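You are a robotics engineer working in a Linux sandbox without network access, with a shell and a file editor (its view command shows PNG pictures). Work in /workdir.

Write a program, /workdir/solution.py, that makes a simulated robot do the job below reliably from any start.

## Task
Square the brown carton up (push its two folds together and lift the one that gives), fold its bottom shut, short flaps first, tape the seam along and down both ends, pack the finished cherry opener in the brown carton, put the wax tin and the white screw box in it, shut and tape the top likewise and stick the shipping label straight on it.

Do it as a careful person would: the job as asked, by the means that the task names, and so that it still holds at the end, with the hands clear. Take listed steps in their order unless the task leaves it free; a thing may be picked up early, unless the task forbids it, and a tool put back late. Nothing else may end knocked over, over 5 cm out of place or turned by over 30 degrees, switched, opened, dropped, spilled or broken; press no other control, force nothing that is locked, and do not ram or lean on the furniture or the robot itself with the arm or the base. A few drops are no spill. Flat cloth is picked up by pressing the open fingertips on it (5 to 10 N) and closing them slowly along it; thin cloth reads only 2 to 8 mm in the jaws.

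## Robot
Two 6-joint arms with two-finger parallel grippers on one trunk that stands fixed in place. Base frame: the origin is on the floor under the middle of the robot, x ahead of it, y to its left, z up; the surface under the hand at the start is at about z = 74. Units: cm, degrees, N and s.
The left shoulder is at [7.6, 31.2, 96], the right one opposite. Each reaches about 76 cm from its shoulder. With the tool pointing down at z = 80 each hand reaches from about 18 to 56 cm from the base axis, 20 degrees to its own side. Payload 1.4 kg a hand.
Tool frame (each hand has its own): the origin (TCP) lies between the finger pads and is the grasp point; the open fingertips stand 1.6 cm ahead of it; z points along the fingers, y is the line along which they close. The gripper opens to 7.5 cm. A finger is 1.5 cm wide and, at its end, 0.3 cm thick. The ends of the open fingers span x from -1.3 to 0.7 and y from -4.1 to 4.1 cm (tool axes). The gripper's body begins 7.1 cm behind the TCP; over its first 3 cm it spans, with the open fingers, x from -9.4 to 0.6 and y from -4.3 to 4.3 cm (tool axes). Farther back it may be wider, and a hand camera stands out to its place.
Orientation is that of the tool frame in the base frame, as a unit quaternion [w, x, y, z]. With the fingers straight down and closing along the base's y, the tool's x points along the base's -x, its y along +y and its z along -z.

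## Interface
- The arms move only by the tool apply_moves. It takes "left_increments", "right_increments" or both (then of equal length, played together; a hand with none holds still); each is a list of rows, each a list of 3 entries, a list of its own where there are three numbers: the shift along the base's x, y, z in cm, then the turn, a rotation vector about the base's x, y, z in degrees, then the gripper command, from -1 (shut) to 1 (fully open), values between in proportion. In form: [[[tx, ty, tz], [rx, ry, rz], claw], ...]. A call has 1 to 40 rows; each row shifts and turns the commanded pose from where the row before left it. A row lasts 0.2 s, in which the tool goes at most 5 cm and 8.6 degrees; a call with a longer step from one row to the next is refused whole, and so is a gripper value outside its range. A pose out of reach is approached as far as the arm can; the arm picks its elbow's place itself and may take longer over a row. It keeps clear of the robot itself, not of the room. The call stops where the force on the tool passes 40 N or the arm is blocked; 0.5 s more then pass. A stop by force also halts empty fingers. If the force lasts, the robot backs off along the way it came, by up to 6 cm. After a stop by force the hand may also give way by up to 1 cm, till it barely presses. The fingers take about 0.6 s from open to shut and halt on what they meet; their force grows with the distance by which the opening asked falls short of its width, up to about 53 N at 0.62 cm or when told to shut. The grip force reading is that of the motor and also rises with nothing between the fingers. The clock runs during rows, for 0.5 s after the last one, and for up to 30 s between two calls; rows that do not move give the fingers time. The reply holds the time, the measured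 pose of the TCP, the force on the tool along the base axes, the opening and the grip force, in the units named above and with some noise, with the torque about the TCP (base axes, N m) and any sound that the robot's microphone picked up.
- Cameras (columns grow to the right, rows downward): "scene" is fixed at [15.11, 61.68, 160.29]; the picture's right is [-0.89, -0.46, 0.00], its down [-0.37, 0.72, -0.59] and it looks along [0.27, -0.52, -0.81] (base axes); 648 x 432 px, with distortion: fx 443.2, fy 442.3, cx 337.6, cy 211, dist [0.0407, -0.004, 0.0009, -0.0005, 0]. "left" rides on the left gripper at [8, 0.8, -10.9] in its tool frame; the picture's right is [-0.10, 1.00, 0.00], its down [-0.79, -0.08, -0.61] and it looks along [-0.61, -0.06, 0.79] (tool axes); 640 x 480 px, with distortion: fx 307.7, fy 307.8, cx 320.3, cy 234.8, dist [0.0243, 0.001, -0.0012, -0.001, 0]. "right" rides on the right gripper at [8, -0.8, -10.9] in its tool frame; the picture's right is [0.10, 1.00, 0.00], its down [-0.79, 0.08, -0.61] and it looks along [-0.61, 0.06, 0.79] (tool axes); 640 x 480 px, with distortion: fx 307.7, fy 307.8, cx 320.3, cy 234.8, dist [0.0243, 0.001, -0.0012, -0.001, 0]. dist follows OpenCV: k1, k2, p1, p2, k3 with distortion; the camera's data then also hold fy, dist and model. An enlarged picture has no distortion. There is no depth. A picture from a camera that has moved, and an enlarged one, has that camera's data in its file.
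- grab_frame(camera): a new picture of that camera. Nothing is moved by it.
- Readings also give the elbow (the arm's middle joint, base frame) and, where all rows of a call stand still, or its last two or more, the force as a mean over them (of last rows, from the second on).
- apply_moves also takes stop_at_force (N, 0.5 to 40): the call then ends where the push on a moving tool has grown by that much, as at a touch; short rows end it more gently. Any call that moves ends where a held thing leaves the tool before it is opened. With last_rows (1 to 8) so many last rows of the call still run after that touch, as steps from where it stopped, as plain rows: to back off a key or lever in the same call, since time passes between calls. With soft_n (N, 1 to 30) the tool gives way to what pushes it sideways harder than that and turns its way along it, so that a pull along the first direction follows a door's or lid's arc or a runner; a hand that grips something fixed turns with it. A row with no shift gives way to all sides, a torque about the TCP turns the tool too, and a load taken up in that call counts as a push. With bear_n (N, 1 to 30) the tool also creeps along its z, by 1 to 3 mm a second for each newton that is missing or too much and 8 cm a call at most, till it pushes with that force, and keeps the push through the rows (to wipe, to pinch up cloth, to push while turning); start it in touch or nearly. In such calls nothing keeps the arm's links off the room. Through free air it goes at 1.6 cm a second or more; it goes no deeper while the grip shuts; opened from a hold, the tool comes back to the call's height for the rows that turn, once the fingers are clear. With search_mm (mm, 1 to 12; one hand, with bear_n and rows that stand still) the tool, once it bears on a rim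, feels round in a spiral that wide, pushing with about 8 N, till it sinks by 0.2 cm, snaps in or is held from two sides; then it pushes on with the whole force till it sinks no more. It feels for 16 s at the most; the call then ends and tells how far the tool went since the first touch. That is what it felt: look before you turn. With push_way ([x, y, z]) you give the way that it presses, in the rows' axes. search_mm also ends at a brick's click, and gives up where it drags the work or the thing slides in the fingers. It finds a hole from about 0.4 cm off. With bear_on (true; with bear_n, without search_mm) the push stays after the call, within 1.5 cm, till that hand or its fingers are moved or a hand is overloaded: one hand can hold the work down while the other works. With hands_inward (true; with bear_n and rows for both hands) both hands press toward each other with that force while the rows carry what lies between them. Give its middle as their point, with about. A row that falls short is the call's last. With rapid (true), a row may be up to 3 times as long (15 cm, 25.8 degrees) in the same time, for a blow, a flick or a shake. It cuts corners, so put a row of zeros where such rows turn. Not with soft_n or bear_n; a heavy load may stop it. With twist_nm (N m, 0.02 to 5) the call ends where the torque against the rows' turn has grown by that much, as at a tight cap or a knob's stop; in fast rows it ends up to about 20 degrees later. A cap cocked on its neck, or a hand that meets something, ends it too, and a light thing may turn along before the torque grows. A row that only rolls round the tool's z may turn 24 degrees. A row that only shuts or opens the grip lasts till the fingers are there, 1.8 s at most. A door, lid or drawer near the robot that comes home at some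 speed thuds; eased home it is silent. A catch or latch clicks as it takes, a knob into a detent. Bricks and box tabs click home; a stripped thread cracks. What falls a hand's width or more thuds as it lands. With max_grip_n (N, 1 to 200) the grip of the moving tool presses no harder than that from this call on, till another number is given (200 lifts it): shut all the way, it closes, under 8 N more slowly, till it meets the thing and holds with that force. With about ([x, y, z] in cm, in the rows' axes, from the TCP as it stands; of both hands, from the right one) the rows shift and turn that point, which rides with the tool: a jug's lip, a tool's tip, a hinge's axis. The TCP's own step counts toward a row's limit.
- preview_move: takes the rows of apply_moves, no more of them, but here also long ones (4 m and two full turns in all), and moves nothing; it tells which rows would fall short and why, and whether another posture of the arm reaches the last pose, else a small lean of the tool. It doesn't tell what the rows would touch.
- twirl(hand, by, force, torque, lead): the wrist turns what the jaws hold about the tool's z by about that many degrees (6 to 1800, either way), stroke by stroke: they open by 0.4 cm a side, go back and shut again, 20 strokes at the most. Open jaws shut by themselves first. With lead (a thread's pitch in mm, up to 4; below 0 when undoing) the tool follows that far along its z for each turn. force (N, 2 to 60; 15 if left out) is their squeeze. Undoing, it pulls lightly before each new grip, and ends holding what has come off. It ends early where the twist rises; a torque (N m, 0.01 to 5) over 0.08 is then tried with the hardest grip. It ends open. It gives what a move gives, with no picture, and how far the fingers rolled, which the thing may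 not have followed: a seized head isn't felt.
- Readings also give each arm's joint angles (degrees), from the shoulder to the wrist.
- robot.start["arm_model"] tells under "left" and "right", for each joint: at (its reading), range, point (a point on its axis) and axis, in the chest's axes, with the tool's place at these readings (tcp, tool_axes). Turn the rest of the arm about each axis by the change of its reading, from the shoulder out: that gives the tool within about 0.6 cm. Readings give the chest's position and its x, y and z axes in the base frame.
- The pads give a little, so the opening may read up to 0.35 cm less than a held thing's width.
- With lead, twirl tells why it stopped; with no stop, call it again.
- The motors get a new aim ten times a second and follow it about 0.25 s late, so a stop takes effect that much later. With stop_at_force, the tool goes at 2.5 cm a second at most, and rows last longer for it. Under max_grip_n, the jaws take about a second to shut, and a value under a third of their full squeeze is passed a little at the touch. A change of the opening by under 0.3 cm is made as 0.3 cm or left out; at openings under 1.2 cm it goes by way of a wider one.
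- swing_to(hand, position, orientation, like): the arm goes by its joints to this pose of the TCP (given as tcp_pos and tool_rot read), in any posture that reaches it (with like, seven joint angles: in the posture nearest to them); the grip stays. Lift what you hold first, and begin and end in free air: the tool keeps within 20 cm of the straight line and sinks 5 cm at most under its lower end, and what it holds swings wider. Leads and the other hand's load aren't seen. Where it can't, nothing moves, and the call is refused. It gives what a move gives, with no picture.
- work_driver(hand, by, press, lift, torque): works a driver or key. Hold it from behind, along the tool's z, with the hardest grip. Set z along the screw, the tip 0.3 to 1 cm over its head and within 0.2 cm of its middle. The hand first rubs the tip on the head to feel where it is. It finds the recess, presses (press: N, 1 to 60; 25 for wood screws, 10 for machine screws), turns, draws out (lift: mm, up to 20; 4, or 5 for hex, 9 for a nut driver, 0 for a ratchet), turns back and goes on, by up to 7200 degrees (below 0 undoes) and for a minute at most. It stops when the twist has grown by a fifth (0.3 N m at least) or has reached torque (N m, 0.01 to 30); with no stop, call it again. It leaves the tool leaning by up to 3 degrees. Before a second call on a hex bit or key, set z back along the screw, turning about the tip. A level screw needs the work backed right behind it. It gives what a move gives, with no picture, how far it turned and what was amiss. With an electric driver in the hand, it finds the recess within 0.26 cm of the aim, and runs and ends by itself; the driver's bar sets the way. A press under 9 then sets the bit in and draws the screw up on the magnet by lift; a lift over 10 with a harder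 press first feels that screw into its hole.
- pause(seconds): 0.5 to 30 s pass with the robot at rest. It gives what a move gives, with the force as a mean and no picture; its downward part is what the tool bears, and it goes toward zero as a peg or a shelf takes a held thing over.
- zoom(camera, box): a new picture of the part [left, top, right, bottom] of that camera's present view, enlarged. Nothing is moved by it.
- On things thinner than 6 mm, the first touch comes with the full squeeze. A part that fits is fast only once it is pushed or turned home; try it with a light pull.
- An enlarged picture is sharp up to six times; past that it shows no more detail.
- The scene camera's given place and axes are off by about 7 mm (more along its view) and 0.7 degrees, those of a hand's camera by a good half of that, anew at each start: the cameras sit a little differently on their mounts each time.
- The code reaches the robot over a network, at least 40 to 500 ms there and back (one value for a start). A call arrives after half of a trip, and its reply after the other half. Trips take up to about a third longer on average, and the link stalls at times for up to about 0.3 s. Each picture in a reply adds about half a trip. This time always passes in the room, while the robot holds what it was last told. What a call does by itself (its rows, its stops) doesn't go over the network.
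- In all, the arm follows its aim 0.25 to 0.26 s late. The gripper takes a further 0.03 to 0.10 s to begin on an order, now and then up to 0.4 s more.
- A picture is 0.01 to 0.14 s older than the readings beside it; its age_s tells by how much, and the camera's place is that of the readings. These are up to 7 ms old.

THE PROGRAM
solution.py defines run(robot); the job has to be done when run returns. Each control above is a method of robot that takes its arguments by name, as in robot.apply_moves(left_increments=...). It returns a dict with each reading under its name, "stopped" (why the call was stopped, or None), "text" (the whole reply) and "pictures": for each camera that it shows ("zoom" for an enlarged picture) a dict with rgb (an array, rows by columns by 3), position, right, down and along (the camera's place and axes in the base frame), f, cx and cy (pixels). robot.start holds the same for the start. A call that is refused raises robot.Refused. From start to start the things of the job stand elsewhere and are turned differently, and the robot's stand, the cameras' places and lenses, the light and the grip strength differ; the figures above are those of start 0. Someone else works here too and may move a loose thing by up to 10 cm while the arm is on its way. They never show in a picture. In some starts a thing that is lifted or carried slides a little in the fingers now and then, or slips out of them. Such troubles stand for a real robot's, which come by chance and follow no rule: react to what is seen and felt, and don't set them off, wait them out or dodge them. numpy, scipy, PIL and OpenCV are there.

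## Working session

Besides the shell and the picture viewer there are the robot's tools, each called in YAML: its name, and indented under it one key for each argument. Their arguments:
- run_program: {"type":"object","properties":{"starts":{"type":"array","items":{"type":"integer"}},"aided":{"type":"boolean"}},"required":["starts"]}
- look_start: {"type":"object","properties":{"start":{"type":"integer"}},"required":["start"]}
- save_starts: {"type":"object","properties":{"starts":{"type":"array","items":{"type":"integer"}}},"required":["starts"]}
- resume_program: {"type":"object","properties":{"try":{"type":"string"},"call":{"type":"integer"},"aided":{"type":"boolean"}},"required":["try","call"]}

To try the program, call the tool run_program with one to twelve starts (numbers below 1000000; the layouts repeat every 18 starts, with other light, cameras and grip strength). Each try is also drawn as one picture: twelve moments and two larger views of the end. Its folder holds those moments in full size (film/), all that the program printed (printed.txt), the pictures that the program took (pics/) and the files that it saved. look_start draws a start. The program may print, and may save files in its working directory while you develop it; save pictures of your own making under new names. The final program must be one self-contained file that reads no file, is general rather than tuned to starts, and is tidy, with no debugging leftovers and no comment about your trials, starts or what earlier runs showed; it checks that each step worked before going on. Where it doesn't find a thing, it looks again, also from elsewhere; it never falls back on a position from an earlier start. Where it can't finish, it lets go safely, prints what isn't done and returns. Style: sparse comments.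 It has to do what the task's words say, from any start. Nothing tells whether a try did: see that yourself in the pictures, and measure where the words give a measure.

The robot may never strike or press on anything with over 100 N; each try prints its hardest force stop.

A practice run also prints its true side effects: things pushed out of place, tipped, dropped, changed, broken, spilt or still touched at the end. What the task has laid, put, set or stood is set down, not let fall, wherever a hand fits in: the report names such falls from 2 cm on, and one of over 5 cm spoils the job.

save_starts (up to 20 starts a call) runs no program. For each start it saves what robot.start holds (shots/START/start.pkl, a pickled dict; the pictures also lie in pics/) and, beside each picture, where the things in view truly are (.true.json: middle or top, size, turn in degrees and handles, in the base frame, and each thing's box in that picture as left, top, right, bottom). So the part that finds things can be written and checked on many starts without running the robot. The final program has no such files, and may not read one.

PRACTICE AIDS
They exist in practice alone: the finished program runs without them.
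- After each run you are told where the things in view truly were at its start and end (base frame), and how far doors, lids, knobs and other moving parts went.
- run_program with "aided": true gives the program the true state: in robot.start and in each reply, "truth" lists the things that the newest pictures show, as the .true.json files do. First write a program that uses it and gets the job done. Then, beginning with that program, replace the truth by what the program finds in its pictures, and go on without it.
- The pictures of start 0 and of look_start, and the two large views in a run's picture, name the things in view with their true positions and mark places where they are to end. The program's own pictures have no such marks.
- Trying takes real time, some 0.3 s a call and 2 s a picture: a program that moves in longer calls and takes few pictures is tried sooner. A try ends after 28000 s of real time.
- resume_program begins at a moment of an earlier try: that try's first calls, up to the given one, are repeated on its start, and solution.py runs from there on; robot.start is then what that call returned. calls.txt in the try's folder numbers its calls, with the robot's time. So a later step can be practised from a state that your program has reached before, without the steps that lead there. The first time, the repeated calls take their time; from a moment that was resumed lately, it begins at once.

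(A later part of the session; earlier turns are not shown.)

```bash
cd /workdir && cat src/50_eyes.py src/90_job.py
```

```text
# ---------------------------------------------------------------- looking

# Varied postures of the right arm that face the table; the left arm takes their mirror images.
SURVEY = np.array([(7, 2, 116, 60, 11, -50), (66, -11, 153, -4, -43, -75), (50, 32, 79, 60, -9, 6),
                   (64, 25, 88, 78, -21, 99), (-4, -20, 152, 37, 56, 46), (0, -38, 116, 79, 31, 26)])
UNSEEN = [block((0, 100), (-60, 60), (0, 84)), block((48, 100), (-36, 31), (0, 101)), block((27, 100), (35, 90), (0, 95)),
          block((52, 100), (38, 90), (0, 108)), block((-90, 100), (-90, -42.5), (0, 200))]


class Eyes(Motion):
    """Finds things with the hand cameras."""

    def __init__(self, robot):
        super().__init__(robot)
        for arm in self.arms:
            arm.camera = inv(arm.pose) @ View(robot.start["pictures"][arm.name]).pose
            arm.cast = np.zeros(2)
        self.place = {}

    def snap(self, arm):
        view = View(self.robot.grab_frame(camera=arm.name)["pictures"][arm.name], arm.cast)
        other = self.other(arm)
        view.arm, view.raw, view.opening, view.other = arm, arm.raw, arm.opening, (other.raw, other.opening)
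        self.orient(view)
        return view

    def orient(self, view):
        """Place a view's camera and hide what the robot covers in it."""
        arm, other = view.arm, self.other(view.arm)
        hand = arm.tool(view.raw + arm.offset)
        view.pose = hand @ arm.camera
        raw, opening = view.other
        centres, radii = other.balls(raw + other.offset, opening)
        view.hidden = view.rim | view.paint(placed(hand, hand_solids(view.opening)) + [PLATFORM], 4)
        view.hidden |= view.paint_balls(centres[:BARE_ARM], radii[:BARE_ARM])

    def find_fingertips(self, arm, views):
        """Set the camera's colour cast by the grey gripper, and its place by the two open fingertips."""
        arm.cast += np.median([[tone[420:, 250:390].mean() for tone in view.tones()[:2]] for view in views], 0)
        light = np.sort([view.rgb.max(2) for view in views], 0)[-3:].mean(0)
        view, tips = views[0], vec(0.35, [-4, 4], 1.6)
        view.pose, rays = arm.camera, []
        for u, v in view.project(tips).astype(int):
            patch = light[v - 50:v + 50, u - 60:u + 60]
            dark = patch < (np.percentile(patch, 2) + np.percentile(patch, 50)) / 2
            _, parts = cv2.connectedComponents(cv2.morphologyEx(dark.astype(np.uint8), cv2.MORPH_OPEN, np.ones((3, 3))))
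            finger = np.argwhere(parts == np.bincount(parts[-1], dark[-1]).argmax())[:, ::-1]
            rays.append(view.ray(finger[finger[:, 1] < finger[:, 1].min() + 3].mean(0) + (u - 60, v - 50)))
        depths = np.linalg.lstsq(vec(-rays[0], rays[1]), tips[1] - tips[0], rcond=None)[0]
        moved = (tips - rays * depths[:, None]).mean(0) - pos(arm.camera)
        if norm(moved) < 2:
            arm.camera = at(*moved) @ arm.camera
        self.orient(view)

    def calibrate(self, views):
        """Find the flat carton, and with it how each arm and camera truly stands."""
        for arm in self.arms:
            self.find_fingertips(arm, [view for view in views if view.arm is arm])
        for view in views:
            self.orient(view)
        flat, cameras = carton_solids(FLAT), [arm.camera for arm in self.arms]

        def model(x):
            for arm, camera, own in zip(self.arms, cameras, x[3:].reshape(2, -1)):
                arm.offset, arm.base, arm.camera = own[:6].copy(), at(*own[6:9]), turn(own[9:]) @ camera
            for view in views:
                view.pose = view.arm.tool(view.raw + view.arm.offset) @ view.arm.camera
            return {brown: placed(on_table(x) @ at(z=LYING), flat)}

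        place = search(views, brown, flat, TABLE, (5, 90), (-60, 50), np.arange(-44, 45, 4), count=1, cell=1.0)[0]
        spread = np.r_[4, 4, 5, np.tile([2] * 6 + [0.5] * 6, 2)]
        x, match = fit(views, model, np.r_[place, np.zeros(24)], spread, (48, 36, 24, 14, 8, 5, 4))
        if match < 0.6:
            raise Trouble("the flat carton was not found")
        for view in views:
            self.orient(view)
        return x[:3]

    def viewpoint(self, arm, points, span=(22, 34), way=EZ, cone=40, skip=()):
        """A hand pose whose camera sees some points, above the fingers, from about a given direction."""
        count, draw, points = 3000, self.random, np.atleast_2d(points)
        target = points.mean(0)
        out = unit(unit(way) + unit(draw.randn(count, 3)) * sincos(cone)[0] * draw.rand(count, 1) ** 0.4)
        eyes = target + out * draw.uniform(*span, (count, 1))
        facing = rz(np.degrees(np.arctan2(out[:, 1], out[:, 0]))) @ ry(180 + np.degrees(np.arccos(out[:, 2])))
        cameras = at(*eyes.T) @ facing @ rz(draw.uniform(0, 360, count)) @ rx(-19 if len(points) == 1 else -12)
        poses = cameras @ inv(arm.camera)
        rating = self.rate(arm, poses, room=4)
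        sight = target + (eyes - target)[:, None] * np.linspace(0.2, 1, 12)[:, None]
        for solid in [PLATFORM] + [s for name, solids in self.room.items() if name not in skip for s in solids]:
            rating[distance(sight, solid).min(1) < 1.5] *= 0.3
        x, y, z = apply(inv(cameras), points).T
        framed = ((np.abs(x) < 0.95 * z) & (np.abs(y + 0.23 * z) < 0.47 * z)).mean(0)
        merit = rating + 2 * out @ unit(way) + 4 * framed - norm(arm.solve(poses)[0] - arm.q, axis=1) / 400
        if rating.max() < 0.15:
            raise Trouble(f"the {arm.name} camera cannot be brought there")
        return poses[np.argmax(merit - 9 * (rating < 0.15))]

    def look(self, arm, target, *where, **how):
        self.travel(arm, self.viewpoint(arm, target, *where, **how))
        arm.idle = not arm.load
        return self.snap(arm)

    def note(self, name, pose):
        self.place[name] = pose
        self.room[name] = placed(pose, KINDS[name].bulk)

    def locate(self, name, views, middle, reach, least=0.5):
        """Note where a thing lies within a region of the table; False if the views do not show it there."""
        kind = KINDS[name]
        colour, solids = next(iter(kind.looks.items()))
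        colour, solids, height = kind.mark or (colour, solids, corners(solids)[:, 2].max())
        taken = [s for other, parts in self.room.items() if other not in (name, "top", "table", "feeder", "unseen") for s in parts]
        xs, ys = vec(middle[:2] - reach, middle[:2] + reach)
        fits = [fit(views, lambda x: {c: placed(on_table(x), parts) for c, parts in kind.looks.items()},
                    place, (2, 2, 10 if len(kind.yaws) > 1 else 0.5), (18, 12, 8, 5, 4))
                for place in search(views, colour, solids, TABLE + height, xs, ys, kind.yaws, taken)]
        place, match = max(fits, key=lambda f: f[1])
        if match > least:
            self.note(name, on_table(place))
        return match > least

    def find(self, name, arm):
        """Look at a thing's last place, then ever farther round."""
        table = pos(self.place["table"])
        last = pos(self.place.get(name, self.place["table"]) @ at(*corners(KINDS[name].bulk).mean(0)))
        targets = [last] * 2 + sorted(table + vec(*grid([-14, 16], [-34, 0, 34]), 2), key=lambda p: norm(p - last))
        for k, target in enumerate(targets):
            eye = arm if k < 2 or abs(target[1]) < 20 else self.arms[int(target[1] < 0)]
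            try:
                view = self.look(eye, target, (22, 34) if k == 0 else (32, 48), EZ - 0.2 * k % 0.6 * EX, 50, (name, "feeder"))
            except Trouble:
                continue
            if self.locate(name, [view], target, 30, 0.55):
                return self.place[name]
        raise Trouble(f"the {name} was not found")

    def survey(self):
        self.room, views = {"unseen": UNSEEN, "top": [TABLE_TOP]}, []
        for arm in self.arms:
            self.rest(arm)
        for arm in self.arms:
            for q in SURVEY * vec(-arm.side, 1, 1, 1, -arm.side, -arm.side):
                self.travel(arm, arm.tool(q))
                views.append(self.snap(arm))
            for x in (36, 64):
                views.append(self.look(arm, vec(x, 35 * arm.side - 4, TABLE), (36, 50), cone=50, skip=("unseen",)))
            self.rest(arm)
        carton = self.calibrate(views)
        self.room["carton"] = placed(on_table(carton) @ at(z=LYING), carton_solids(FLAT))
        if not self.locate("table", views, vec(50, 0), vec(50, 70), 0.15):
            raise Trouble("the table's edges were not found")
        found = {name: self.locate(name, views, pos(self.place["table"]), vec(33, 47), 0.45) for name in list(KINDS)[1:]}
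        if found["leaflet"]:
            del self.room["unseen"]
        for name in found:
            if not found[name]:
                self.find(name, self.left)
        self.room.pop("unseen", None)
        self.room["feeder"] = placed(self.place["label"], [FEEDER])
        return carton




class Job(Carton):
    def steps(self):
        return [("look round", self.look_round), ("square the carton up", self.square_up),
                ("turn its bottom up", lambda: self.turn_carton(1)),
                ("fold the bottom's short flaps", self.fold_short_flaps),
                ("fold the bottom's long flaps", lambda: [self.crease(side) for side in (1, -1)])]

    def work(self, first=0):
        steps = self.steps()
        for k in range(first, len(steps)):
            try:
                self.attempt(k, steps[k][1])
            except Trouble as trouble:
                print(f"Stopped: {trouble}. Not done: " + "; ".join(name for name, _ in steps[k:]) + ".")
                return

    def attempt(self, k, step):
        for left in (3, 2, 1, 0):
            try:
                return step()
            except Trouble as trouble:
                self.back_off(trouble)
                if not left:
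                    raise

    def back_off(self, trouble):
        """Stop pushing, and draw each hand back where it is most in the clear."""
        for arm in self.arms:
            arm.relax()
        with suppress(Trouble):
            self.move(*[arm.way(arm.goal) for arm in self.arms])
        for arm in self.arms:
            ways = at(*(unit(self.random.randn(200, 1, 3) + EZ) * np.c_[[1, 2.5, 4]]).transpose(2, 0, 1)) @ arm.pose
            if self.rate(arm, arm.pose[None])[0] < 0.5:
                with suppress(Trouble):
                    self.move(arm.way(ways[self.rate(arm, ways, 4).sum(1).argmax()]), step=1)


def run(robot):
    Job(robot).work()
```

```bash
cd /workdir && cat src/60_carton.py
```

```text
# ---------------------------------------------------------------- the carton

WORK_SPOT = vec(37, 0)
RISE = {1: HIGH / 2 + FLAP, 0: LYING, -1: HIGH / 2 + BOARD}  # by quarter turns: bottom up, lying, upright
SHEAR, FLAPS = 3, slice(4, 8)
FORK = 2.0  # with one fingertip on the table, this opening sets the other level with the raised fold


def lean(arm, pitch, inward, camera=1):
    """A hand set by its fingertips, leaning in from its own side, the camera outside (1) or inside (-1)."""
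    return ry(pitch) @ rz(-arm.side * inward) @ ry(90) @ rz(90 * arm.side * camera) @ BY_TIP


def lower_fold(shear, x):
    return at(x, (LONG + WIDE * sincos(shear)[1]) / 2)


def edge_points(solids):
    ends = np.vstack([corners([solid])[solid.edges] for solid in solids])
    points = np.linspace(ends[:, 0], ends[:, 1], 7).reshape(-1, 3)
    return points[np.unique(np.round(points / 1.5), axis=0, return_index=True)[1]]


class Carton(Eyes):
    """Shapes and turns the carton. Its state: x, y, yaw, shear, and the four flaps of the end in work."""

    def __init__(self, robot):
        super().__init__(robot)
        self.state, self.turns, self.sealed = None, 0, False

    def look_round(self):
        self.state = np.r_[self.survey(), FLAT, np.zeros(4)]

    def shape(self, shear, flaps):
        return carton_solids(shear, *(([90] * 4, flaps) if self.sealed else (flaps, [0] * 4)))

    def standing(self, state, turns):
        return placed(on_table(state) @ at(z=RISE[turns]) @ ry(90 * turns), self.shape(state[SHEAR], state[FLAPS]))

    def note_carton(self, part=slice(0), value=0):
        self.state[part] = value
        self.room["carton"] = self.standing(self.state, self.turns)

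    @property
    def mouth(self):
        """The middle of the upper end, at the long flaps' hinges."""
        return on_table(self.state) @ at(z=RISE[self.turns] + HIGH / 2)

    def long_flap(self, side):
        return 5 + side * self.turns

    def fit_carton(self, views, state, turns, reaches=(36, 24, 14, 8, 5, 4)):
        spread = np.r_[3, 3, 8, 1 if self.sealed else 3 if turns else 15, np.where(state[FLAPS] > 80, 1, 15 if turns else 3)]
        return fit(views, lambda x: {brown: self.standing(x, turns)}, state, spread, reaches)

    def see_carton(self, *doubts, glances=()):
        """Measure the carton; doubts are other states, as (part, value), that it may be in."""
        states = [self.state] + [self.state.copy() for _ in doubts]
        for state, (part, value) in zip(states[1:], doubts):
            state[part] = value
        shifts = sorted(vec(*grid([0, -8, 8], [0, -8, 8])), key=norm)
        for span in ((32, 46), (40, 55)):
            points = corners(self.room["carton"])
            views = [self.look(arm, points, span, vec(-0.3, 0.6 * arm.side, 0.9), 40, ("carton",)) for arm in self.arms if not arm.load]
            best = 0, self.state, self.turns
            for shift in shifts:
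                for turns in sorted(RISE, key=lambda k: k != self.turns):
                    for state in states if best[0] < 0.7 else []:
                        state, match = self.fit_carton([*views, *glances], np.r_[state[:2] + shift, state[2:]], turns)
                        best = max(best, (match - 0.1 * (turns != self.turns), state, turns), key=lambda b: b[0])
            if best[0] > 0.55:
                _, self.state, self.turns = best
                return self.note_carton()
        raise Trouble("the carton was not found")

    def confirm_carton(self):
        """A last glance from where the hands hover."""
        state, match = self.fit_carton([self.snap(arm) for arm in self.arms if not arm.load], self.state, self.turns, (30, 16, 10, 7))
        if match < 0.4 or norm((state[:2] - self.state[:2]) * (1, 0.5)) > 1.4:
            raise Trouble("the carton is not where it was")

    def gap(self, points):
        """The least gap between each stack of points and what stands on or over the table."""
        solids = [PLATFORM] + [s for name, parts in self.room.items() if name not in ("carton", "top") for s in parts]
        return np.min([distance(points, solid).min(-1) for solid in solids], 0)

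    def fold_pose(self, arm, frame, shear, gap=0, fork=FORK):
        """The left fingertips on the lower fold, which is the frame's origin; the right ones on the fold that rises."""
        if arm is self.left:
            slant = np.interp(shear, (20, 95, 120), (22, 35, 58))
            return frame @ at(0, 0.3 + gap, 0.15 + 0.7 * ramp(shear, 25, 50)) @ rx(-slant) @ DOWN @ BY_TIP
        s, c = sincos(shear)
        fold = frame @ at(0, -LONG - WIDE * c - gap, BOARD + WIDE * s - (0 if fork else 0.7))
        return fold @ rx(np.interp(shear, (12, 110), (21, 50)) if fork else 5) @ DOWN @ BY_TIP @ at(y=-fork / 2 - 0.3)

    def rate_folds(self, frames, shears, fork=FORK):
        return np.min([self.rate(arm, self.fold_pose(arm, frames[:, None], vec(*shears), 0.9, fork), 1.5,
                                 skip=("carton", "arms", "top"), width=width) for arm, width in zip(self.arms, (0, fork))], (0, 2))

    def along_folds(self, shears, fork):
        """Where along the folds the hands have most room."""
        xs = np.linspace(-5, 5, 11)
        return xs[np.argmax(self.rate_folds(on_table(self.state) @ lower_fold(shears[0], xs), shears, fork) - np.abs(xs) / 40)]

    def pinch(self, frames, shear, force, press=0, gap=0):
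        s, c = sincos(shear)
        push = unit(vec(0, LONG + WIDE * c, -WIDE * s)) * vec(force)
        self.move(self.left.way(self.fold_pose(self.left, frames, shear, gap), vec(0, -push[..., 1], -press)),
                  self.right.way(self.fold_pose(self.right, frames, shear, gap, self.right.width), push), step=0.8)

    def take_folds(self, shear, fork, x):
        """Set the fingertips against both folds; returns the lower fold's frame."""
        frame = on_table(self.state) @ lower_fold(shear, x)
        for arm, width in zip(self.arms, (0, fork)):
            self.travel(arm, at(z=7) @ self.fold_pose(arm, frame, shear, 0.9, fork), width)
        self.confirm_carton()
        self.pinch(frame, shear, 0, 1.5, 0.9)
        if max((arm.pose - arm.goal)[2, 3] for arm in self.arms) > 0.9:
            raise Trouble("a fingertip came down on something")
        self.pinch(frame @ at(y=0.9), shear, vec(0, 7), 1)
        return frame @ at(y=0.9)

    def leave_folds(self, frame, shear, x):
        self.note_carton(slice(4), (*pos(frame @ inv(lower_fold(shear, x)))[:2], yaw(frame), shear))
        self.move(*[arm.way(at(0, arm.side, [1, 3]) @ arm.goal) for arm in self.arms])

    def square_up(self):
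        doubts = (SHEAR, FLAT), (SHEAR, 30), (SHEAR, 60), (SHEAR, 88)
        self.see_carton(*doubts)
        if self.state[SHEAR] < 7:
            self.slide_flat()
        if self.state[SHEAR] < 81:
            self.bend_walls(FLAT if self.state[SHEAR] < 7 else self.state[SHEAR])
            self.see_carton(*doubts)
        if self.state[SHEAR] < 81:
            raise Trouble("the carton is not square")

    def slide_flat(self):
        """Bring the flat carton to where there is room to raise it."""
        x = self.along_folds([FLAT], 0)
        spots = on_table(np.c_[self.state[:3], grid(np.arange(29, 44), self.state[1] + np.arange(-10, 11), np.arange(-8, 9, 4))])
        sweep = edge_points(placed(at(z=LYING), carton_solids(FLAT)) + placed(at(0, WIDE / 2, LYING), carton_solids()))
        merit = np.min([np.max([self.rate_folds(spots @ lower_fold(FLAT, u), (FLAT, 30, 60)) for u in (-5, 0, 2.5, 5)], 0),
                        self.rate_folds(spots @ lower_fold(FLAT, x), [FLAT], 0) + 0.3, self.gap(apply(spots, sweep)) / 2], 0)
        k = np.argmax(merit - (norm(pos(spots)[:, :2] - (WORK_SPOT[0], self.state[1]), axis=1) + np.abs(yaw(spots))) / 50)
        if merit[0] < merit[k] - 0.2:
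            first, last = self.take_folds(FLAT, 0, x), spots[k] @ lower_fold(FLAT, x)
            self.pinch(at(z=[0.7, 0.7, 0, 0]) @ [first, last, last, last], FLAT, vec(7, 7, 7, 0))
            self.leave_folds(last, FLAT, x)
            self.see_carton((SHEAR, 30))

    def bend_walls(self, shear):
        """Push the two folds together, lift the one that gives, and bend the walls past square, since they spring back."""
        x = self.along_folds((shear, 30, 60), FORK)
        frame = self.take_folds(shear, FORK, x)
        squeeze = (10, 20, 35, 60, 130), (20, 14, 9, 7, 5)
        angles = np.linspace(shear, max(shear, 45), 14)
        self.pinch(frame, angles, np.interp(angles, *squeeze), 2 * ramp(angles, 35, 15))
        if norm(pos(self.left.pose - self.right.pose)) > norm(pos(self.left.goal - self.right.goal)) + 2.2:
            self.pinch(frame, angles[::-1], 6)
            raise Trouble("the folds did not give")

        shifts = np.arange(-14.0, 1)
        merit = np.minimum(self.rate_folds(at(y=shifts) @ frame, [130]), self.rate_folds(at(0, shifts, 3) @ frame, [86]))
        shift = shifts[np.argmax(merit - np.abs(frame[1, 3] - LONG / 2 + shifts - WORK_SPOT[1]) / 25)]
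        angles = np.linspace(angles[-1], 127, 20)
        frames = at(y=shift * ramp(angles, angles[0], 108)) @ frame
        self.pinch(frames, angles, np.interp(angles, *squeeze))
        self.pause(7)
        self.pinch(frames[-1], vec(116, 106, 96, 86), vec(4, 3, 2, 0))
        self.leave_folds(frames[-1], 88, x)

    def best_spot(self, near, turns):
        """The nearest spot that leaves room round the square carton."""
        shifts = vec(*grid(np.arange(-8, 3, 0.5), np.arange(-4, 5)), 0)
        points = edge_points(self.standing(np.r_[near[:2], 0, 90, self.state[FLAPS]], turns))
        merit = np.minimum(self.gap(points + shifts[:, None]), 3) - 0.1 * norm(shifts, axis=1)
        return vec(*near[:2], 0) + shifts[merit.argmax()]

    def centre_carton(self, within=2.5):
        self.slide_carton(self.best_spot(WORK_SPOT, self.turns), within)

    def slide_carton(self, spot, within):
        if norm(spot[:2] - self.state[:2]) > within or abs(self.state[2]) > 2.5 * within:
            self.carry(spot, self.turns)

    def turning_spots(self, near, turns):
        """Where the next quarter turn is best begun and ended."""
        best = (-9,)
        for spot in [near] + sorted(vec(*grid([34, 37, 40], [-6, -3, 0, 3])), key=lambda p: norm(p - WORK_SPOT)):
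            if best[0] < 0.55:
                ends = self.best_spot(spot, self.turns), self.best_spot(spot, turns)
                best = max(best, (self.plan_carry(*ends, turns)[0], ends), key=lambda b: b[0])
        return best[1]

    def turn_carton(self, turns):
        self.see_carton()
        while self.turns != turns:
            wanted = self.turns + np.sign(turns - self.turns)
            start, end = self.turning_spots(self.state, wanted)
            if self.plan_carry(self.state[:3], end, wanted)[0] < 0.4:
                self.slide_carton(start, 1)
            self.carry(end, wanted)
            if self.turns != wanted:
                raise Trouble("the carton did not turn over")

    def plan_carry(self, start, end, turns):
        """How well both open hands can take the carton from spot to spot with at most a quarter turn, and their ways."""
        turning = turns - self.turns
        shares = vec(0, 0, 0.25, 0.5, 0.75, 1, 1)
        tilts, points = ry(90 * (self.turns + turning * shares)), edge_points(self.shape(90, self.state[FLAPS]))
        lift = vec(0, 2, 2, 2, 2, 2, 0) * abs(turning)
        path = on_table((start + np.outer(shares, end - start)).T) @ at(z=lift - apply(tilts, points)[..., 2].min(1)) @ tilts
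        shifts = np.arange(-6, 6.1, 0.5)[:, None]
        gaps = np.minimum(self.gap(apply(at(shifts * (lift > 0)) @ path, points)), 2.5)
        shifts = shifts[(gaps - 0.1 * np.abs(shifts)).argmax(0), 0]
        path = at(shifts) @ path @ inv(tilts[3]) @ at(z=2.5 if turning else 1)

        path = path[[0, 0, 0, 1, 2, 3, 4, 5, 6, 6, 6]]
        apart, squeeze = np.r_[2, np.zeros(9), 2], np.r_[0, 0, np.ones(7), 0, 0]
        pitch, inward, camera = grid(np.arange(50, 101, 5), (50, 56, 63, 72), (-1, 1))
        rating, ways = gaps.max(0).min() / 1.5, []
        for arm in self.arms:
            options = path @ at(y=arm.side * (LONG / 2 + 0.6 + apart)) @ lean(arm, pitch, inward + 2 * camera, camera)[:, None]
            push = squeeze[:, None] * (0.7 * EZ - 8 * arm.side * path[:, :3, 1])
            own, k = self.best(arm, options, push=push, skip=("carton", "arms"), width=OPEN)
            rating, ways = min(rating, own), ways + [(arm, options[k], push)]
        return rating, ways

    def carry(self, spot, turns):
        rating, ways = self.plan_carry(self.state[:3], spot, turns)
        if rating < -0.3:
            raise Trouble("there is no room to take hold of the carton")
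        for arm, poses, _ in ways:
            self.travel(arm, poses[0], OPEN)
        self.confirm_carton()
        self.settle(*self.arms, within=0.3)
        self.move(*[arm.way(poses, push) for arm, poses, push in ways], step=1.0, spin=4)
        self.turns = turns
        self.note_carton(slice(3), spot)
        self.see_carton()

    def fold_short_flaps(self):
        """Both at once, and far past level, since they spring back."""
        self.see_carton((slice(5, 8, 2), 50), (slice(5, 8, 2), 90))
        self.centre_carton()
        angles = np.r_[-15:165:10, 166]
        s, c = sincos(angles)
        ways = []
        for arm in self.arms:
            tips = at(0, arm.side * (LONG / 2 - 6 * s + 0.5 * c), 6 * c + 0.5 * s - 0.3)
            ways.append(self.mouth @ tips @ lean(arm, 85, np.interp(angles, (0, 60, 100, 135, 180), (50, 40, 30, 15, -3))))
            self.travel(arm, ways[-1][0], 0)
        self.confirm_carton()
        self.move(*[arm.way(way, along(self.mouth, vec(0, -2 * arm.side * c, -2 * s))) for arm, way in zip(self.arms, ways)], step=1.3)
        self.pause(6)
        self.move(*[arm.way(way[angles > 30][::-1]) for arm, way in zip(self.arms, ways)])
        self.note_carton(slice(5, 8, 2), 92)
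        self.move(*[arm.way(at(0, 4 * arm.side, 2) @ arm.goal) for arm in self.arms])
        self.see_carton((5, 40), (7, 40), (slice(5, 8, 2), 40))
        if self.state[5:8:2].min() < 75:
            raise Trouble("a short flap stands up")

    def crease(self, side):
        """Fold the near (-1) or far (1) long flap, its edge between two fingertips, while the other hand props the wall."""
        flap = self.long_flap(side)
        if self.state[flap] > 42:
            return
        self.centre_carton()
        arm, prop = self.arms[::-side]
        angles = np.linspace(max(self.state[flap], 0), 90, 19)
        (s, c), radius = sincos(angles), np.interp(angles, (20, 35, 60), (5.7, 6.4, 6.9))
        tips = self.mouth @ at(side * (LYING - radius * s - 0.65 * ramp(angles, -5, 20)), 0, radius * c + 0.2)
        tips = np.concatenate([at(z=4) @ tips[:1], tips, at(z=7) @ tips[-1:]])
        push = np.interp(angles, (0, 15, 35, 60, 80), (0, 4, 5, 2.5, 0)) * ramp(angles - angles[0], 0, 15)
        press = np.interp(angles, (0, 15, 35, 90), (0, 2, 9, 7)) * ramp(angles - angles[0], 0, 15)
        pitch, slant = grid(np.arange(70, 111, 5), np.arange(30, 61, 5))
        way = self.choose(arm, tips @ lean(arm, pitch, slant)[:, None], (np.abs(pitch - 90) + np.abs(slant - 40) / 2) / 40,
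                          skip=("carton", "arms"), width=2)

        pitch, slant, roll = grid(np.arange(30, 111, 10), np.arange(15, 76, 10), np.arange(0, 181, 30))
        spots = self.mouth @ at(-side * (LYING + vec(2.5, 0.5)), 0, -1.5)
        options = spots @ (lean(prop, pitch, slant) @ at(*TIP) @ rz(-prop.side * roll) @ BY_TIP)[:, None]
        centres, radii = arm.balls(arm.solve(way[::4])[0], 2)
        apart = ball_gap(*prop.balls(prop.solve(options[:, 1])[0], 0), centres.reshape(-1, 3), np.tile(radii, len(centres)))
        hold = self.choose(prop, options, np.maximum(2 - apart, 0), push=5 * side * EX, skip=("arms",), width=0, touch=("carton",), room=1)

        self.travel(prop, hold[0], 0)
        self.travel(arm, way[0], 4.5)
        self.confirm_carton()
        self.settle(*self.arms, within=0.3)
        self.move(arm.way(way[1]), prop.way(hold[1]))
        self.grip(arm, 1.3)
        self.move(arm.way(way[1:-1], along(self.mouth, vec(-side * push, 0, -press))),
                  prop.way(hold[1], along(self.mouth, vec(side * push, 0, 0))), step=0.9)
        self.pause(10)
        self.move(arm.way(way[-1]), prop.way(hold[0]))
        self.note_carton(flap, 52)
        self.see_carton((flap, 5), (flap, 28), glances=[self.snap(arm)])
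        if self.state[flap] < 42:
            raise Trouble("a long flap stands up")
```

```bash
cd /workdir && for f in build.py hooks.py probes.py ed.py mock.py t.py lib.py rep.py x.py pr both; do echo "#### $f"; cat dev/$f; done
```

```text
#### build.py
"""build.py [final] [extra.py ...] [from=RUN:START:STEP] [stop=K] [v]"""
import sys,glob,pickle,base64,zlib,os
src=''.join(open(f).read() for f in sorted(glob.glob('/workdir/src/[0-9]*.py')))
A=sys.argv[1:]
if 'final' not in A:
    src="import os; os.environ['OPENBLAS_NUM_THREADS']='1'; "+src+open('/workdir/dev/hooks.py').read()
    if os.path.exists('/workdir/dev/probes.py'): src+=open('/workdir/dev/probes.py').read()
    for a in A:
        if a.endswith('.py'): src+=open('/workdir/dev/'+a).read()
        if a=='v': src+='DEV.verbose=True\n'
        if a.startswith('stop='): src+=f'DEV.stop={a[5:]}\n'
        if a.startswith('from='):
            r,s,k=a[5:].split(':'); d=f'{int(r):03d}_start{s}'; st=pickle.load(open(f'/workdir/runs/{d}/step{int(k):02d}.pkl','rb'))
            src+=f'DEV.resume=pickle.loads(zlib.decompress(base64.b64decode({base64.b64encode(zlib.compress(pickle.dumps(st)))!r})))\n'; print('resume',d,'call',st[1])
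compile(src,'s','exec'); open('/workdir/solution.py','w').write(src); print(len(src.splitlines()),'lines')
import subprocess
r=subprocess.run(['/workdir/dev/py','-c','''
import runpy,ast,builtins
G=runpy.run_path("/workdir/solution.py"); T=ast.parse(open("/workdir/solution.py").read())
N=list(ast.walk(T))
known=set(G)|set(dir(builtins))|{n.id for n in N if isinstance(n,ast.Name) and not isinstance(n.ctx,ast.Load)}|{n.arg for n in N if isinstance(n,ast.arg)}|{getattr(n,"name",0) for n in N}
bad={n.id for n in N if isinstance(n,ast.Name)}-known
A={n.attr for n in N if isinstance(n,ast.Attribute) and isinstance(n.ctx,ast.Store)}|set(dir(G["Job"]))|set(dir(G["Arm"]))|set(dir(G["View"]))
bad|={n.attr for n in N if isinstance(n,ast.Attribute) and getattr(n.value,"id",0) in("self","arm")}-A
if bad: print("UNDEFINED",bad)
'''],capture_output=True,text=True); print((r.stdout+r.stderr)[-600:],end='')
#### hooks.py


# ======================= development hooks =======================
import pickle, io, time, base64, zlib, traceback, sys, os
cv2.setNumThreads(1)
np.set_printoptions(precision=1,suppress=True,linewidth=250)
class DEV: calls=0; resume=None; truth={}; job=None; log=None; t=0; stop=None; verbose=False; offline=False; start=None; t0=time.process_time()
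def say(*a): print(' '.join(' '.join(str(round(float(x),2)) if isinstance(x,(float,np.floating)) else str(x) for x in a).split()).replace('[ ','['),flush=True)
def freeze(job):
    G=globals()
    class P(pickle.Pickler):
        def persistent_id(s,o):
            if o is job.robot: return 'robot'
            n=getattr(o,'__name__',None) if callable(o) else None
            if n and G.get(n) is o: return n
    f=io.BytesIO(); P(f).dump(job); return f.getvalue()
def thaw(data,robot):
    class U(pickle.Unpickler):
        def persistent_load(s,n): return robot if n=='robot' else globals()[n]
    return U(io.BytesIO(data)).load()
class Proxy:
    def __init__(s,robot): s.r=robot; s.start=robot.start; s.Refused=robot.Refused; s.note('start',{},robot.start)
    def note(s,name,kw,rep):
        DEV.t=rep.get('t',DEV.t)
        if rep.get('truth') and rep.get('pictures'): DEV.truth.update({t['name']:dict(t,call=DEV.calls) for t in rep['truth']})
        if DEV.offline: return
        if DEV.log is None: DEV.log=open('rec.pkl','wb')
        r=dict(rep); r['pictures']={n:{k:v for k,v in p.items() if k!='rgb' or name=='start'} for n,p in (rep.get('pictures') or {}).items()}
        pickle.dump((DEV.calls,name,r),DEV.log); DEV.log.flush()
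    def __getattr__(s,name):
        f=getattr(s.r,name)
        def g(**kw):
            rep=f(**kw); DEV.calls+=1; s.note(name,kw,rep); return rep
        return g
_take=Motion.take
def take(self,reply):
    if 'sent' in reply:
        for a,s in zip(self.arms,reply['sent']): a.sent=s
    if not DEV.offline: pickle.dump((DEV.calls,'sent',[a.sent for a in self.arms]),DEV.log)
    h=reply.get('heard')
    if reply['stopped'] or (h and str(h)!='rip') or 'out of reach' in reply['text']:
        say(f'#{DEV.calls}',(reply['stopped'] or '')[:70],h or '','REACH' if 'out of reach' in reply['text'] else '','<'.join(f'{f.name}' for f in traceback.extract_stack()[-3:-7:-1]))
    _take(self,reply)
    if DEV.verbose: say(f'#{DEV.calls}',*[x for a in self.arms for x in (a.name[0],apply(a.pose,a.point),'e',apply(a.pose,a.point)-apply(a.goal,a.point),'F',a.felt().round(0),a.opening)],h or '')
Motion.take=take
_attempt=Job.attempt
def checkpoint(self,k):
    if not DEV.offline: pickle.dump((k,DEV.calls,freeze(self)),open(f'step{k:02d}.pkl','wb'))
def attempt(self,k,step):
    checkpoint(self,k)
    if DEV.stop is not None and k>=DEV.stop: say('halt at',k,f'#{DEV.calls} t{DEV.t:.0f} cpu{time.process_time()-DEV.t0:.0f}'); raise SystemExit
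    say(f'== {k} {self.steps()[k][0]} #{DEV.calls} t{DEV.t:.0f} cpu{time.process_time()-DEV.t0:.0f}')
    _attempt(self,k,step)
    if k==len(self.steps())-1: checkpoint(self,k+1); say(f'== end #{DEV.calls} t{DEV.t:.0f} cpu{time.process_time()-DEV.t0:.0f}')
Job.attempt=attempt
def run(robot):
    try:
        if DEV.resume:
            k,DEV.calls,data=DEV.resume; DEV.job=job=thaw(data,Proxy(robot))
        else: k=0; DEV.job=job=Job(Proxy(robot))
        if DEV.start: k=DEV.start(job,k)
        if k is not None: job.work(k)
    except SystemExit: pass
    except Exception: print(traceback.format_exc()[-1500:])
    if not DEV.offline: print(' '*2500)
#### probes.py
def tr(n):
    t=DEV.truth.get(n); return t if t and t.get('call',0)>=DEV.calls-4 else None
def true_carton(job):
    c=tr('brown carton')
    if not c: return None
    now=lambda n:(tr('brown carton '+n) or {}).get('now',np.nan)
    f=tr('brown carton front top flap'); g=tr('brown carton front bottom flap')
    ax=-vec(*f['axis']) if f else vec(*g['axis']) if g else None
    y=np.degrees(np.arctan2(-ax[0],ax[1])) if ax is not None else c['yaw']+90
    sh=np.nanmean([now('left wall'),now('right wall'),180-now('back wall')]) if any(tr('brown carton '+w+' wall') for w in('left','right','back')) else 90
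    P=getattr(job,'G',HERE)@at(*c['centre'])@rz(y)@at(job.turns*8.38,-8.2*sincos(sh)[1])
    return np.r_[pos(P)[:2],yaw(P),sh,[now(f'{w} {"top" if job.sealed else "bottom"} flap') for w in('front','left','back','right')]],c['tilt'],c['centre'][2]
def wrap(cls,name):
    def deco(f):
        old=getattr(cls,name); setattr(cls,name,lambda s,*a,**k: f(lambda: old(s,*a,**k),s,*a,**k))
    return deco
def ints(a): return ' '.join('?' if x!=x else str(int(round(x))) for x in a)
@wrap(Job,'look_round')
def _(go,s):
    go(); c=DEV.truth.get('brown carton')
    if c: s.G=on_table(s.state)@inv(on_table((*c['centre'][:2],c['yaw']+90))@at(y=-8.2))
    say('found',s.state[:3],*[f'{n[:3]} {thing_error(s,n)}' for n in s.place if n!='table'])
TRUE={'leaflet':('leaflet',rz(90)@at(-9.65)),'gun':('blue tape gun',at(14.1,-5.1)),'opener':('finished cherry opener',rz(180)),'tin':('wax tin',HERE),'label':('shipping label',rz(90)),'box':('white screw box',HERE)}
def thing_error(s,n):
    t=DEV.truth.get(TRUE[n][0])
    if not t or not hasattr(s,'G'): return ints((*pos(s.place[n])[:2],yaw(s.place[n])))
    e=inv(s.G@on_table((*t['centre'][:2],t['yaw']))@TRUE[n][1])@s.place[n]
    return f'{e[0,3]:.1f},{e[1,3]:.1f},{0 if n=="tin" else (yaw(e)+90)%180-90:.0f}'
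DEV.fits=[]
@wrap(Job,'fit_carton')
def _(go,s,*a): r=go(); DEV.fits.append(r); return r
@wrap(Job,'see_carton')
def _(go,s,*a,**k):
    DEV.fits.clear(); was=s.state.copy()
    try: go()
    finally:
        t=true_carton(s)
        if DEV.fits: say(f' #{DEV.calls} see k{s.turns}',s.state[:3],ints(s.state[3:]),'d',(s.state-was)[:3],f'm{max(f[1] for f in DEV.fits):.2f}/{len(DEV.fits)}',*(('| e',(s.state-t[0])[:3],ints(t[0][3:]),'tilt',t[1]) if t else ()))
@wrap(Job,'confirm_carton')
def _(go,s):
    DEV.fits.clear()
    try: go()
    finally:
        for x,m in DEV.fits[-1:]:
            if m<.6 or norm((x-s.state)[:2])>.7: say(f' #{DEV.calls} confirm',(x-s.state)[:4],m)
def tracing(names,n=8,extra=None):
    old=Motion.send
    def send(s,commands,**o):
        if not any(f.name in names for f in traceback.extract_stack()) or sys._getframe(1).f_code.co_name=='travel': return old(s,commands,**o)
        for i in range(0,len(next(iter(commands.values()))),n):
            old(s,{a:P[i:i+n] for a,P in commands.items()},**o); s.robot.grab_frame(camera='scene'); t=true_carton(s)
            say(f'  #{DEV.calls}',*[x for a in commands for x in (a.name[0],apply(a.pose,a.point),ints(a.felt()))],'|',*((t[0][:3],ints(t[0][3:]),t[1]) if t else ()),extra(s) if extra else '')
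    Motion.send=send
@wrap(Job,'back_off')
def _(go,s,e):
    say(f' #{DEV.calls} !!',e,'<'.join(x.name for x in traceback.extract_tb(e.__traceback__)[:0:-1] if x.name not in('_','<lambda>','take','send'))); go()
#### ed.py
import glob
def F(k): return glob.glob(f'/workdir/src/{k}_*.py')[0] if isinstance(k,int) else '/workdir/dev/'+k
def sub(k,a,b,all=False):
    s=open(F(k)).read(); assert s.count(a)==1 or (all and a in s),(k,s.count(a),a); open(F(k),'w').write(s.replace(a,b))
def redef(k,name,text):
    """replace a def (method or function) by name"""
    import re
    s=open(F(k)).read(); m=re.search(r'^( *)def '+name+r'\(.*\n(?:(?:\1 +.*)?\n)*',s,re.M); assert m,name
    old=m.group(0); tail=old[len(old.rstrip('\n')):]
    open(F(k),'w').write(s[:m.start()]+(text.strip('\n')+tail if text else '')+s[m.end():])
#### mock.py
exec(open('/workdir/dev/lib.py').read())
DEV.offline=True
class Mock:
    def __init__(s):
        s.P={n:links(k,vec(5+5*k,-25,95,55,0,0))[-1] for n,k in(('left',1),('right',-1))}; s.w={'left':7.5,'right':7.5}; s.rows=0; s.job=None; s.start=s.rep(); s.worst=(9,)
    def rep(s):
        r=dict(stopped=None,text='',pictures={})
        for n,P in s.P.items():
            q=Rotation.from_matrix(P[:3,:3]).as_quat(); r[n+'_tool_rot']=[q[3],*q[:3]]; r[n+'_tcp_pos']=pos(P); r[n+'_opening']=s.w[n]
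            r['pictures'][n]=dict(f=307,cx=4,cy=3,rgb=np.zeros((6,8,3),np.uint8),position=apply(P,vec(8,0,-10.9)),right=along(P,EY),along=along(P,vec(-.61,0,.79)))
        return r
    def apply_moves(s,**k):
        for a in s.job.arms:
            s.P[a.name]=a.goal; s.w[a.name]=max(a.width,2.2 if a.load else 0)
        s.rows+=max(len(v) for n,v in k.items() if 'incr' in n)+3; return dict(s.rep(),sent=[a.goal for a in s.job.arms],heard='rip')
    def pause(s,**k): return s.rep()
def world(k):
    T=layout(k); W={}
    def F(n): return on_table((*T[n]['centre'][:2],T[n]['yaw']))
    g=F('blue tape gun')
    W['table']=g@rz(-10)@at(11.1,36.85); W['gun']=g@at(14.1,-5.1)
    W['leaflet']=F('leaflet')@rz(90)@at(-9.65) if 'leaflet' in T else g@rz(-10)@at(23,36)
    W['opener']=F('finished cherry opener')@rz(180); W['tin']=F('wax tin'); W['label']=F('shipping label')@rz(90); W['box']=F('white screw box')
    c=T['brown carton']; return W,vec(*apply(on_table((*c['centre'][:2],c['yaw']+90)),-8.2*EY)[:2],c['yaw']+90)
LOG=[]
def mock(k):
    r=Mock(); j=r.job=DEV.job=Job(r); W,c=world(k)
    for n,P in W.items(): j.note(n,P)
    j.room['top']=[TABLE_TOP]; j.room['feeder']=placed(W['label'],[FEEDER]); j.state=np.r_[c,FLAT,0,0,0,0]; j.note_carton(); j.home=W['gun']
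    return j
Job.snap=lambda s,a: None
Job.fit_carton=lambda s,v,state,turns,*a: (state.copy(),1)
Job.locate=lambda s,*a,**k: True
@wrap(Job,'carry')
def _(go,s,spot,turns):
    r,ways=s.plan_carry(s.state[:3],spot,turns)
    if r<WARN: LOG.append(f'carry{r:.1f}'+''.join(why(s,a,P,push=F,skip=('carton','arms'),width=OPEN) for a,P,F in ways))
    go()
def choose(s,arm,ways,cost=0,**how):
    r,k=s.best(arm,ways,cost,**how); name=sys._getframe(1).f_code.co_name
    if r<WARN: LOG.append(f'{name}:{arm.name[0]}{r:.1f}'+why(s,arm,ways[k],**how))
    return ways[k]
def why(s,arm,P,skip=(),room=2.5,push=0*EZ,point=TIP,**how):
    P=P.reshape(-1,4,4); q,m=arm.solve(P,push,point); c={n:s.clearance(arm,q,skip=[x for x in list(s.room)+['arms'] if x!=n],**how)/room for n in ['self']+list(s.room)+['arms'] if n not in skip}; c['joint']=m/12
    n=min(c,key=lambda n:c[n].min()); i=c[n].argmin(); return f'({n}@{i}'+(f' q{np.minimum(q[i]-JOINT_LOW,JOINT_HIGH-q[i]).argmin()+1}' if n=='joint' else '')+')'
Motion.choose=choose; WARN=.5
_move=Motion.move
def move(s,*ways,**o):
    name=sys._getframe(1).f_code.co_name
    for a,P,F,p in ways:
        how=dict(skip=['carton','arms']+SKIP,touch=list(s.room),room=1.5,push=F,point=p); r=s.rate(a,P,**how).min()
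        if r<WARN-.4: LOG.append(f'{name}>{a.name[0]}{r:.1f}'+why(s,a,P,**how))
    _move(s,*ways,**o)
Motion.move=move; SKIP=[]
def trial(f,ks=range(18)):
    for k in ks:
        j=mock(k); LOG.clear(); t=time.time()
        try: f(j)
        except Trouble as e: LOG.append(f'!! {e} '+'<'.join(x.name for x in traceback.extract_tb(e.__traceback__)[:1:-1]))
        print(k,' '.join(dict.fromkeys(map(str,LOG))),f'| {j.robot.rows*.2:.0f}s cpu{time.time()-t:.0f}',flush=True)
KS=[int(a) for a in sys.argv[1:]] or range(18)
#### t.py
exec(open('/workdir/dev/mock.py').read())
WARN=.35
def f(j):
    for n,s in j.steps()[1:]:
        s(); LOG.append(ints(j.state[:3]).replace(' ',','))
trial(f,KS)
#### lib.py
import glob,pickle,json,sys,time,os
for _f in sorted(glob.glob('/workdir/src/[0-9]*.py')): exec(compile(open(_f).read(),_f,'exec'))
np.set_printoptions(precision=2,suppress=True,linewidth=200)
def load(f):
    c=json.load(open(f[:-4]+'.json')); c['rgb']=cv2.imread(f)[...,::-1]; return c
def draw(v,solids,im=None,col=(255,0,255)):
    im=v.rgb.copy() if im is None else im
    cs,_=cv2.findContours(v.paint(solids).astype(np.uint8),cv2.RETR_LIST,cv2.CHAIN_APPROX_NONE); cv2.drawContours(im,cs,-1,col,1); return im
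def mont(ims,cols=3,w=640,f='/workdir/dev/m.png',h=None):
    ims=[cv2.resize(i,(w,h or w*3//4),interpolation=cv2.INTER_AREA) for i in ims]
    while len(ims)%cols: ims.append(ims[0]*0)
    cv2.imwrite(f,np.vstack([np.hstack(ims[i:i+cols]) for i in range(0,len(ims),cols)])[...,::-1])
def layout(k):
    T={}
    for s in (k,k+18):
        for f in glob.glob(f'/workdir/shots/{s}/pics/*.true.json'):
            for t in json.load(open(f))['things']: T.setdefault(t['name'],t)
    if os.path.exists(f'/workdir/dev/truth{k}.json'):
        for n,t in json.load(open(f'/workdir/dev/truth{k}.json')).items(): T.setdefault(n,t)
    return T
def hooks():
    for f in ('hooks.py','probes.py'):
        if os.path.exists('/workdir/dev/'+f): exec(compile(open('/workdir/dev/'+f).read(),f,'exec'),globals())
def records(d):
    R=[]; f=open(d+'/rec.pkl','rb')
    while True:
        try: c,n,r=pickle.load(f)
        except Exception: break
        if n=='sent': R[-1][2]['sent']=r
        else: R.append((c,n,r))
    files=sorted(glob.glob(d+'/pics/*.png'),key=lambda f:int(os.path.basename(f).split('_')[0])); P=[p for c,n,r in R[1:] for p in r['pictures'].values()]
    for p,f in zip(P,files[len(files)-len(P):]): p['file']=f
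    return R
class Replay:
    Refused=KeyError
    def __init__(s,d,call=0): R=records(d); s.start=R[0][2]; s.R=[r for r in R[1:] if r[0]>call]; s.last=s.start
    def apply_moves(s,**k):
        if not s.R: raise SystemExit
        if s.R[0][1] in('apply_moves','pause'): s.last=s.R.pop(0)[2]; return s.last
        return dict(s.last,stopped=None)
    pause=apply_moves
    def grab_frame(s,camera,**k):
        while s.R and s.R[0][1] in('apply_moves','pause'): DEV.job.take(dict(s.apply_moves(),stopped=None))
        if not s.R: raise SystemExit
        c,n,r=s.R.pop(0); DEV.calls=c-1
        return dict(r,pictures={n:dict(p,rgb=cv2.imread(p['file'])[...,::-1]) for n,p in r['pictures'].items()})
def rundir(r,s): return f'/workdir/runs/{int(r):03d}_start{s}'
def restore(r,s,k):
    k,c,data=pickle.load(open(rundir(r,s)+f'/step{int(k):02d}.pkl','rb')); DEV.offline=True; DEV.calls=c; DEV.truth={}
    for cc,n,rep in records(rundir(r,s)):
        if cc<=c and rep.get('pictures'): DEV.truth.update({t['name']:dict(t,call=cc) for t in rep.get('truth') or []})
    DEV.job=thaw(data,Proxy(Replay(rundir(r,s),c))); return DEV.job
hooks()
def crop(v,solids,pad=1.25,out=400,over=None):
    uv=v.project(corners(solids)); c=(uv.min(0)+uv.max(0))/2; k=min(8,out/((uv.max(0)-uv.min(0))*(1,4/3)).max()/pad)
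    import copy; w=copy.copy(v); o=vec(out/2,out*3/8)-c*k
    w.rgb=cv2.warpAffine(v.rgb,np.array([[k,0,o[0]],[0,k,o[1]]]),(out,out*3//4)); w.f=v.f*k; w.mid=v.mid*k+o; w.rim=w.rgb[...,0]>0; im=None
    for s,col in zip([solids] if over is None else over,[(255,0,255),(0,255,0),(255,0,0),(0,255,255)]*9): im=draw(w,s,im,col)
    return w.rgb if im is None else im
def visible(v,solids): return (sample(v.hidden,v.project(corners(solids)),1.)==0).mean()
def cal(s): return thaw(open(f'/tmp/cal{s}.pkl','rb').read(),None)
STARTS=(0,1,2,3,4,5,7,10,11,13,15,16)
#### rep.py
"""rep.py run start step [from to]: replay a step offline, verbosely"""
exec(open('/workdir/dev/lib.py').read())
r,s,k=sys.argv[1:4]; lo,hi=map(int,(sys.argv[4:6] or [0])+[9999]*(len(sys.argv)<6))
j=restore(r,s,k); DEV.verbose=True; _say=say
def say(*a):
    if DEV.calls>hi: raise SystemExit
    if DEV.calls>=lo: _say(*a)
DEV.stop=int(k)+1; j.work(int(k))
#### x.py
tracing(['crease'],4)
#### pr
#!/bin/bash
# pr [run] [grep pattern] : printed output of the newest (or given) run
cd /workdir/runs; r=${1:-$(ls | tail -1 | cut -c1-3)}; [ "$r" = "-" ] && r=$(ls | tail -1 | cut -c1-3)
for d in $(ls -d $(printf %03d $((10#$r)))_* | sort -V); do echo "--- $d"; grep -v '^\s*$' $d/printed.txt | grep -E -- "${2:-.}" | tail -${3:-400} | cut -c1-220; done
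#### both
#!/bin/bash
cd /workdir; dev/py $1 0 1 2 3 4 5 6 7 8 > /tmp/o1 2>&1 & dev/py $1 9 10 11 12 13 14 15 16 17 > /tmp/o2 2>&1; wait; cat /tmp/o1 /tmp/o2
```

```bash
cd /workdir && ls old | tr '\n' ' '; echo; cat dev/gunh.py; echo ----; cat old/exp11.py; echo ----; cat old/exp12.py; ls runs | tail -12 | tr '\n' ' '
```

```text
exp0.py exp1.py exp10.py exp11.py exp12.py exp13.py exp14.py exp15.py exp16.py exp17.py exp18.py exp19.py exp2.py exp3.py exp4.py exp5.py exp6.py exp7.py exp8.py exp9.py f1.py fitc.py fitk.py rect.py s2.py s3.py s4.py s5.py scan1.py summ.py 
def GH(hand,t):
    s=SIDE[hand]; return rx(s*t)@np.column_stack([-EZ,s*EY,s*EX])
GRASP={'right':(vec(-19,3.45,-0.6),axes(-EZ,x=EX)),'left':(vec(-26,3.45,0.8),axes(EZ,x=EX))}
def ghold(hand,P,G,F=(0,0,0),w=4.0,c=None,back=0):
    pg,rg=GRASP[hand]; P=np.array(P,float)
    r=loaded2(hand,P+G@(pg-back*rg[:,2]),G@rg,[(vec(0,0,w),P+G@vec(-12,4.5,-0.3)),(F,P)])
    return r if c is None else r+(c,)
def gpose(a):
    pg,rg=GRASP[a.name]; G=a.R@rg.T; return a.p-G@pg,G
def holder(hand,C,Y,z,fz=0,v=4,c=0.5): return push(hand,C+Y@vec(0,v*SIDE[hand],z),Y@lean(hand,90,38,1),(0,0,-fz),c)
def inhand(b,a):
    if type(b.robot).__name__=='Mock': return
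    g=TR(b).get('blue tape gun')
    if g:
        P,G=gpose(a); print('      gun centre err',G.T@(g['centre']-P)-vec(-14.1,5.1,0),'handle err',G.T@(g['handles'][0]-P)-vec(-23.44,3.4,0),'grip',b.last[a.name+'_grip_force'])
def troll(b,a):
    if type(b.robot).__name__=='Mock': return gpose(a)
    rep=b.robot.grab_frame(camera='scene'); b.calls+=1; b.last=dict(b.last,truth=rep['truth'])
    g=TR(b)['blue tape gun']; P,G=gpose(a); d=unit(np.array(g['centre'])-g['handles'][0])
    G=turn(np.degrees(np.cross(G@unit(vec(9.34,1.7,0)),d)))@G
    return g['centre']+G@vec(14.1,-5.1,0),G
----
def cpose(b,d):
    if getattr(b.robot,'dry',0): return vec(*d[:2],94.6),rz(d[2])
    peek(b); c=TR(b)['carton']; Y=rz(c['yaw']+90); C=np.array(c['centre'])+Y@vec(8.4,0,0); C[2]=94.6
    return C,Y
def run(robot):
    b=boot(robot); C,Y=cpose(b,(39,-1.5,-5))
    def at(h,u,z,fu=0,fz=0,ps=88,v=0,c=-1):
        s=-SIDE[h]; return push(h,C+Y@vec(s*u,v,z),lean(h,ps,45,1),Y@vec(-s*fu,0,-fz),c)
    b.move(right=[at('right',2.2,1,v=-3),at('right',3.5,5,v=-2),at('right',7,6),at('right',11,4),at('right',11,-1.5,ps=90)],left=[at('left',10,6.6,ps=65)],step=1.5)
    peek(b)
    AS=[0,10,20,30,45,60,75,90]
    XS=[-0.3,0.9,2.1,3.2,4.5,5.3,5.6,5.6]; ZS=[6.4,6.4,6.1,5.7,4.7,3.5,2.0,0.3]
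    FX=[1,4,6.5,8,8,6.5,3.5,0]; FZ=[0,0.7,2.3,4.5,5.5,5.5,5.5,8]
    f=lambda a,T: np.interp(a,AS,T)
    h,o='left','right'
    for a in [0,15,30,45,60,75,90]:
        b.move(**{h:[at(h,8.4-f(a,XS),f(a,ZS),f(a,FX),f(a,FZ),65+a/4)],o:[at(o,8.9,-1.5,f(a,FX),ps=90)]},step=1.0); peek(b)
        print('      ',a,Y.T@(tp(b.arms[h])-C),felt(b.arms[h],tp(b.arms[h])),Y.T@(tp(b.arms[o])-C))
    shot(b,'l','scene',C,30)
    for i in range(4): b.take(robot.pause(seconds=30))
    b.move(**{h:[at(h,2.8,1),at(h,4,6),at(h,8,9)],o:[at(o,11,-1.5)]},step=1.5); peek(b)
    shot(b,'l','scene',C,30)
----
def run(robot):
    b=boot(robot); C,Y=cpose(b,(38.35,-2.4,-10))
    def at(C,Y,z,fz=0,v=3,c=0.5): return push('left',C+Y@vec(0,v,z),Y@lean('left',90,38,1),(0,0,-fz),c)
    b.move(left=[at(C,Y,8.5),at(C,Y,6)],right=[(b.R.cp+vec(0,-3,10),b.R.cR),(vec(36,-28,104),lean('right',60,30,1))])
    for z,F in ((4,2),(3,5),(2,8),(1,10),(0.3,13)):
        b.move(left=[at(C,Y,z,F)],step=0.7); peek(b); print('   ',Y.T@(tp(b.L)-C),felt(b.L,tp(b.L)))
    shot(b,'l','scene',C,30); gun(b)
    for f in (0.25,0.5,0.75,1):
        b.move(left=[at(C+vec(0,5,0)*f,rz(-10+30*f),0.3,13)],step=0.5,spin=3); peek(b); print('   ',tp(b.L),felt(b.L,tp(b.L)))
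    shot(b,'l','scene',C,30); gun(b)
057_start1 057_start14 057_start9 058_start1 058_start10 058_start14 059_start1 059_start10 059_start14 060_start14 061_start14 062_start14 
```

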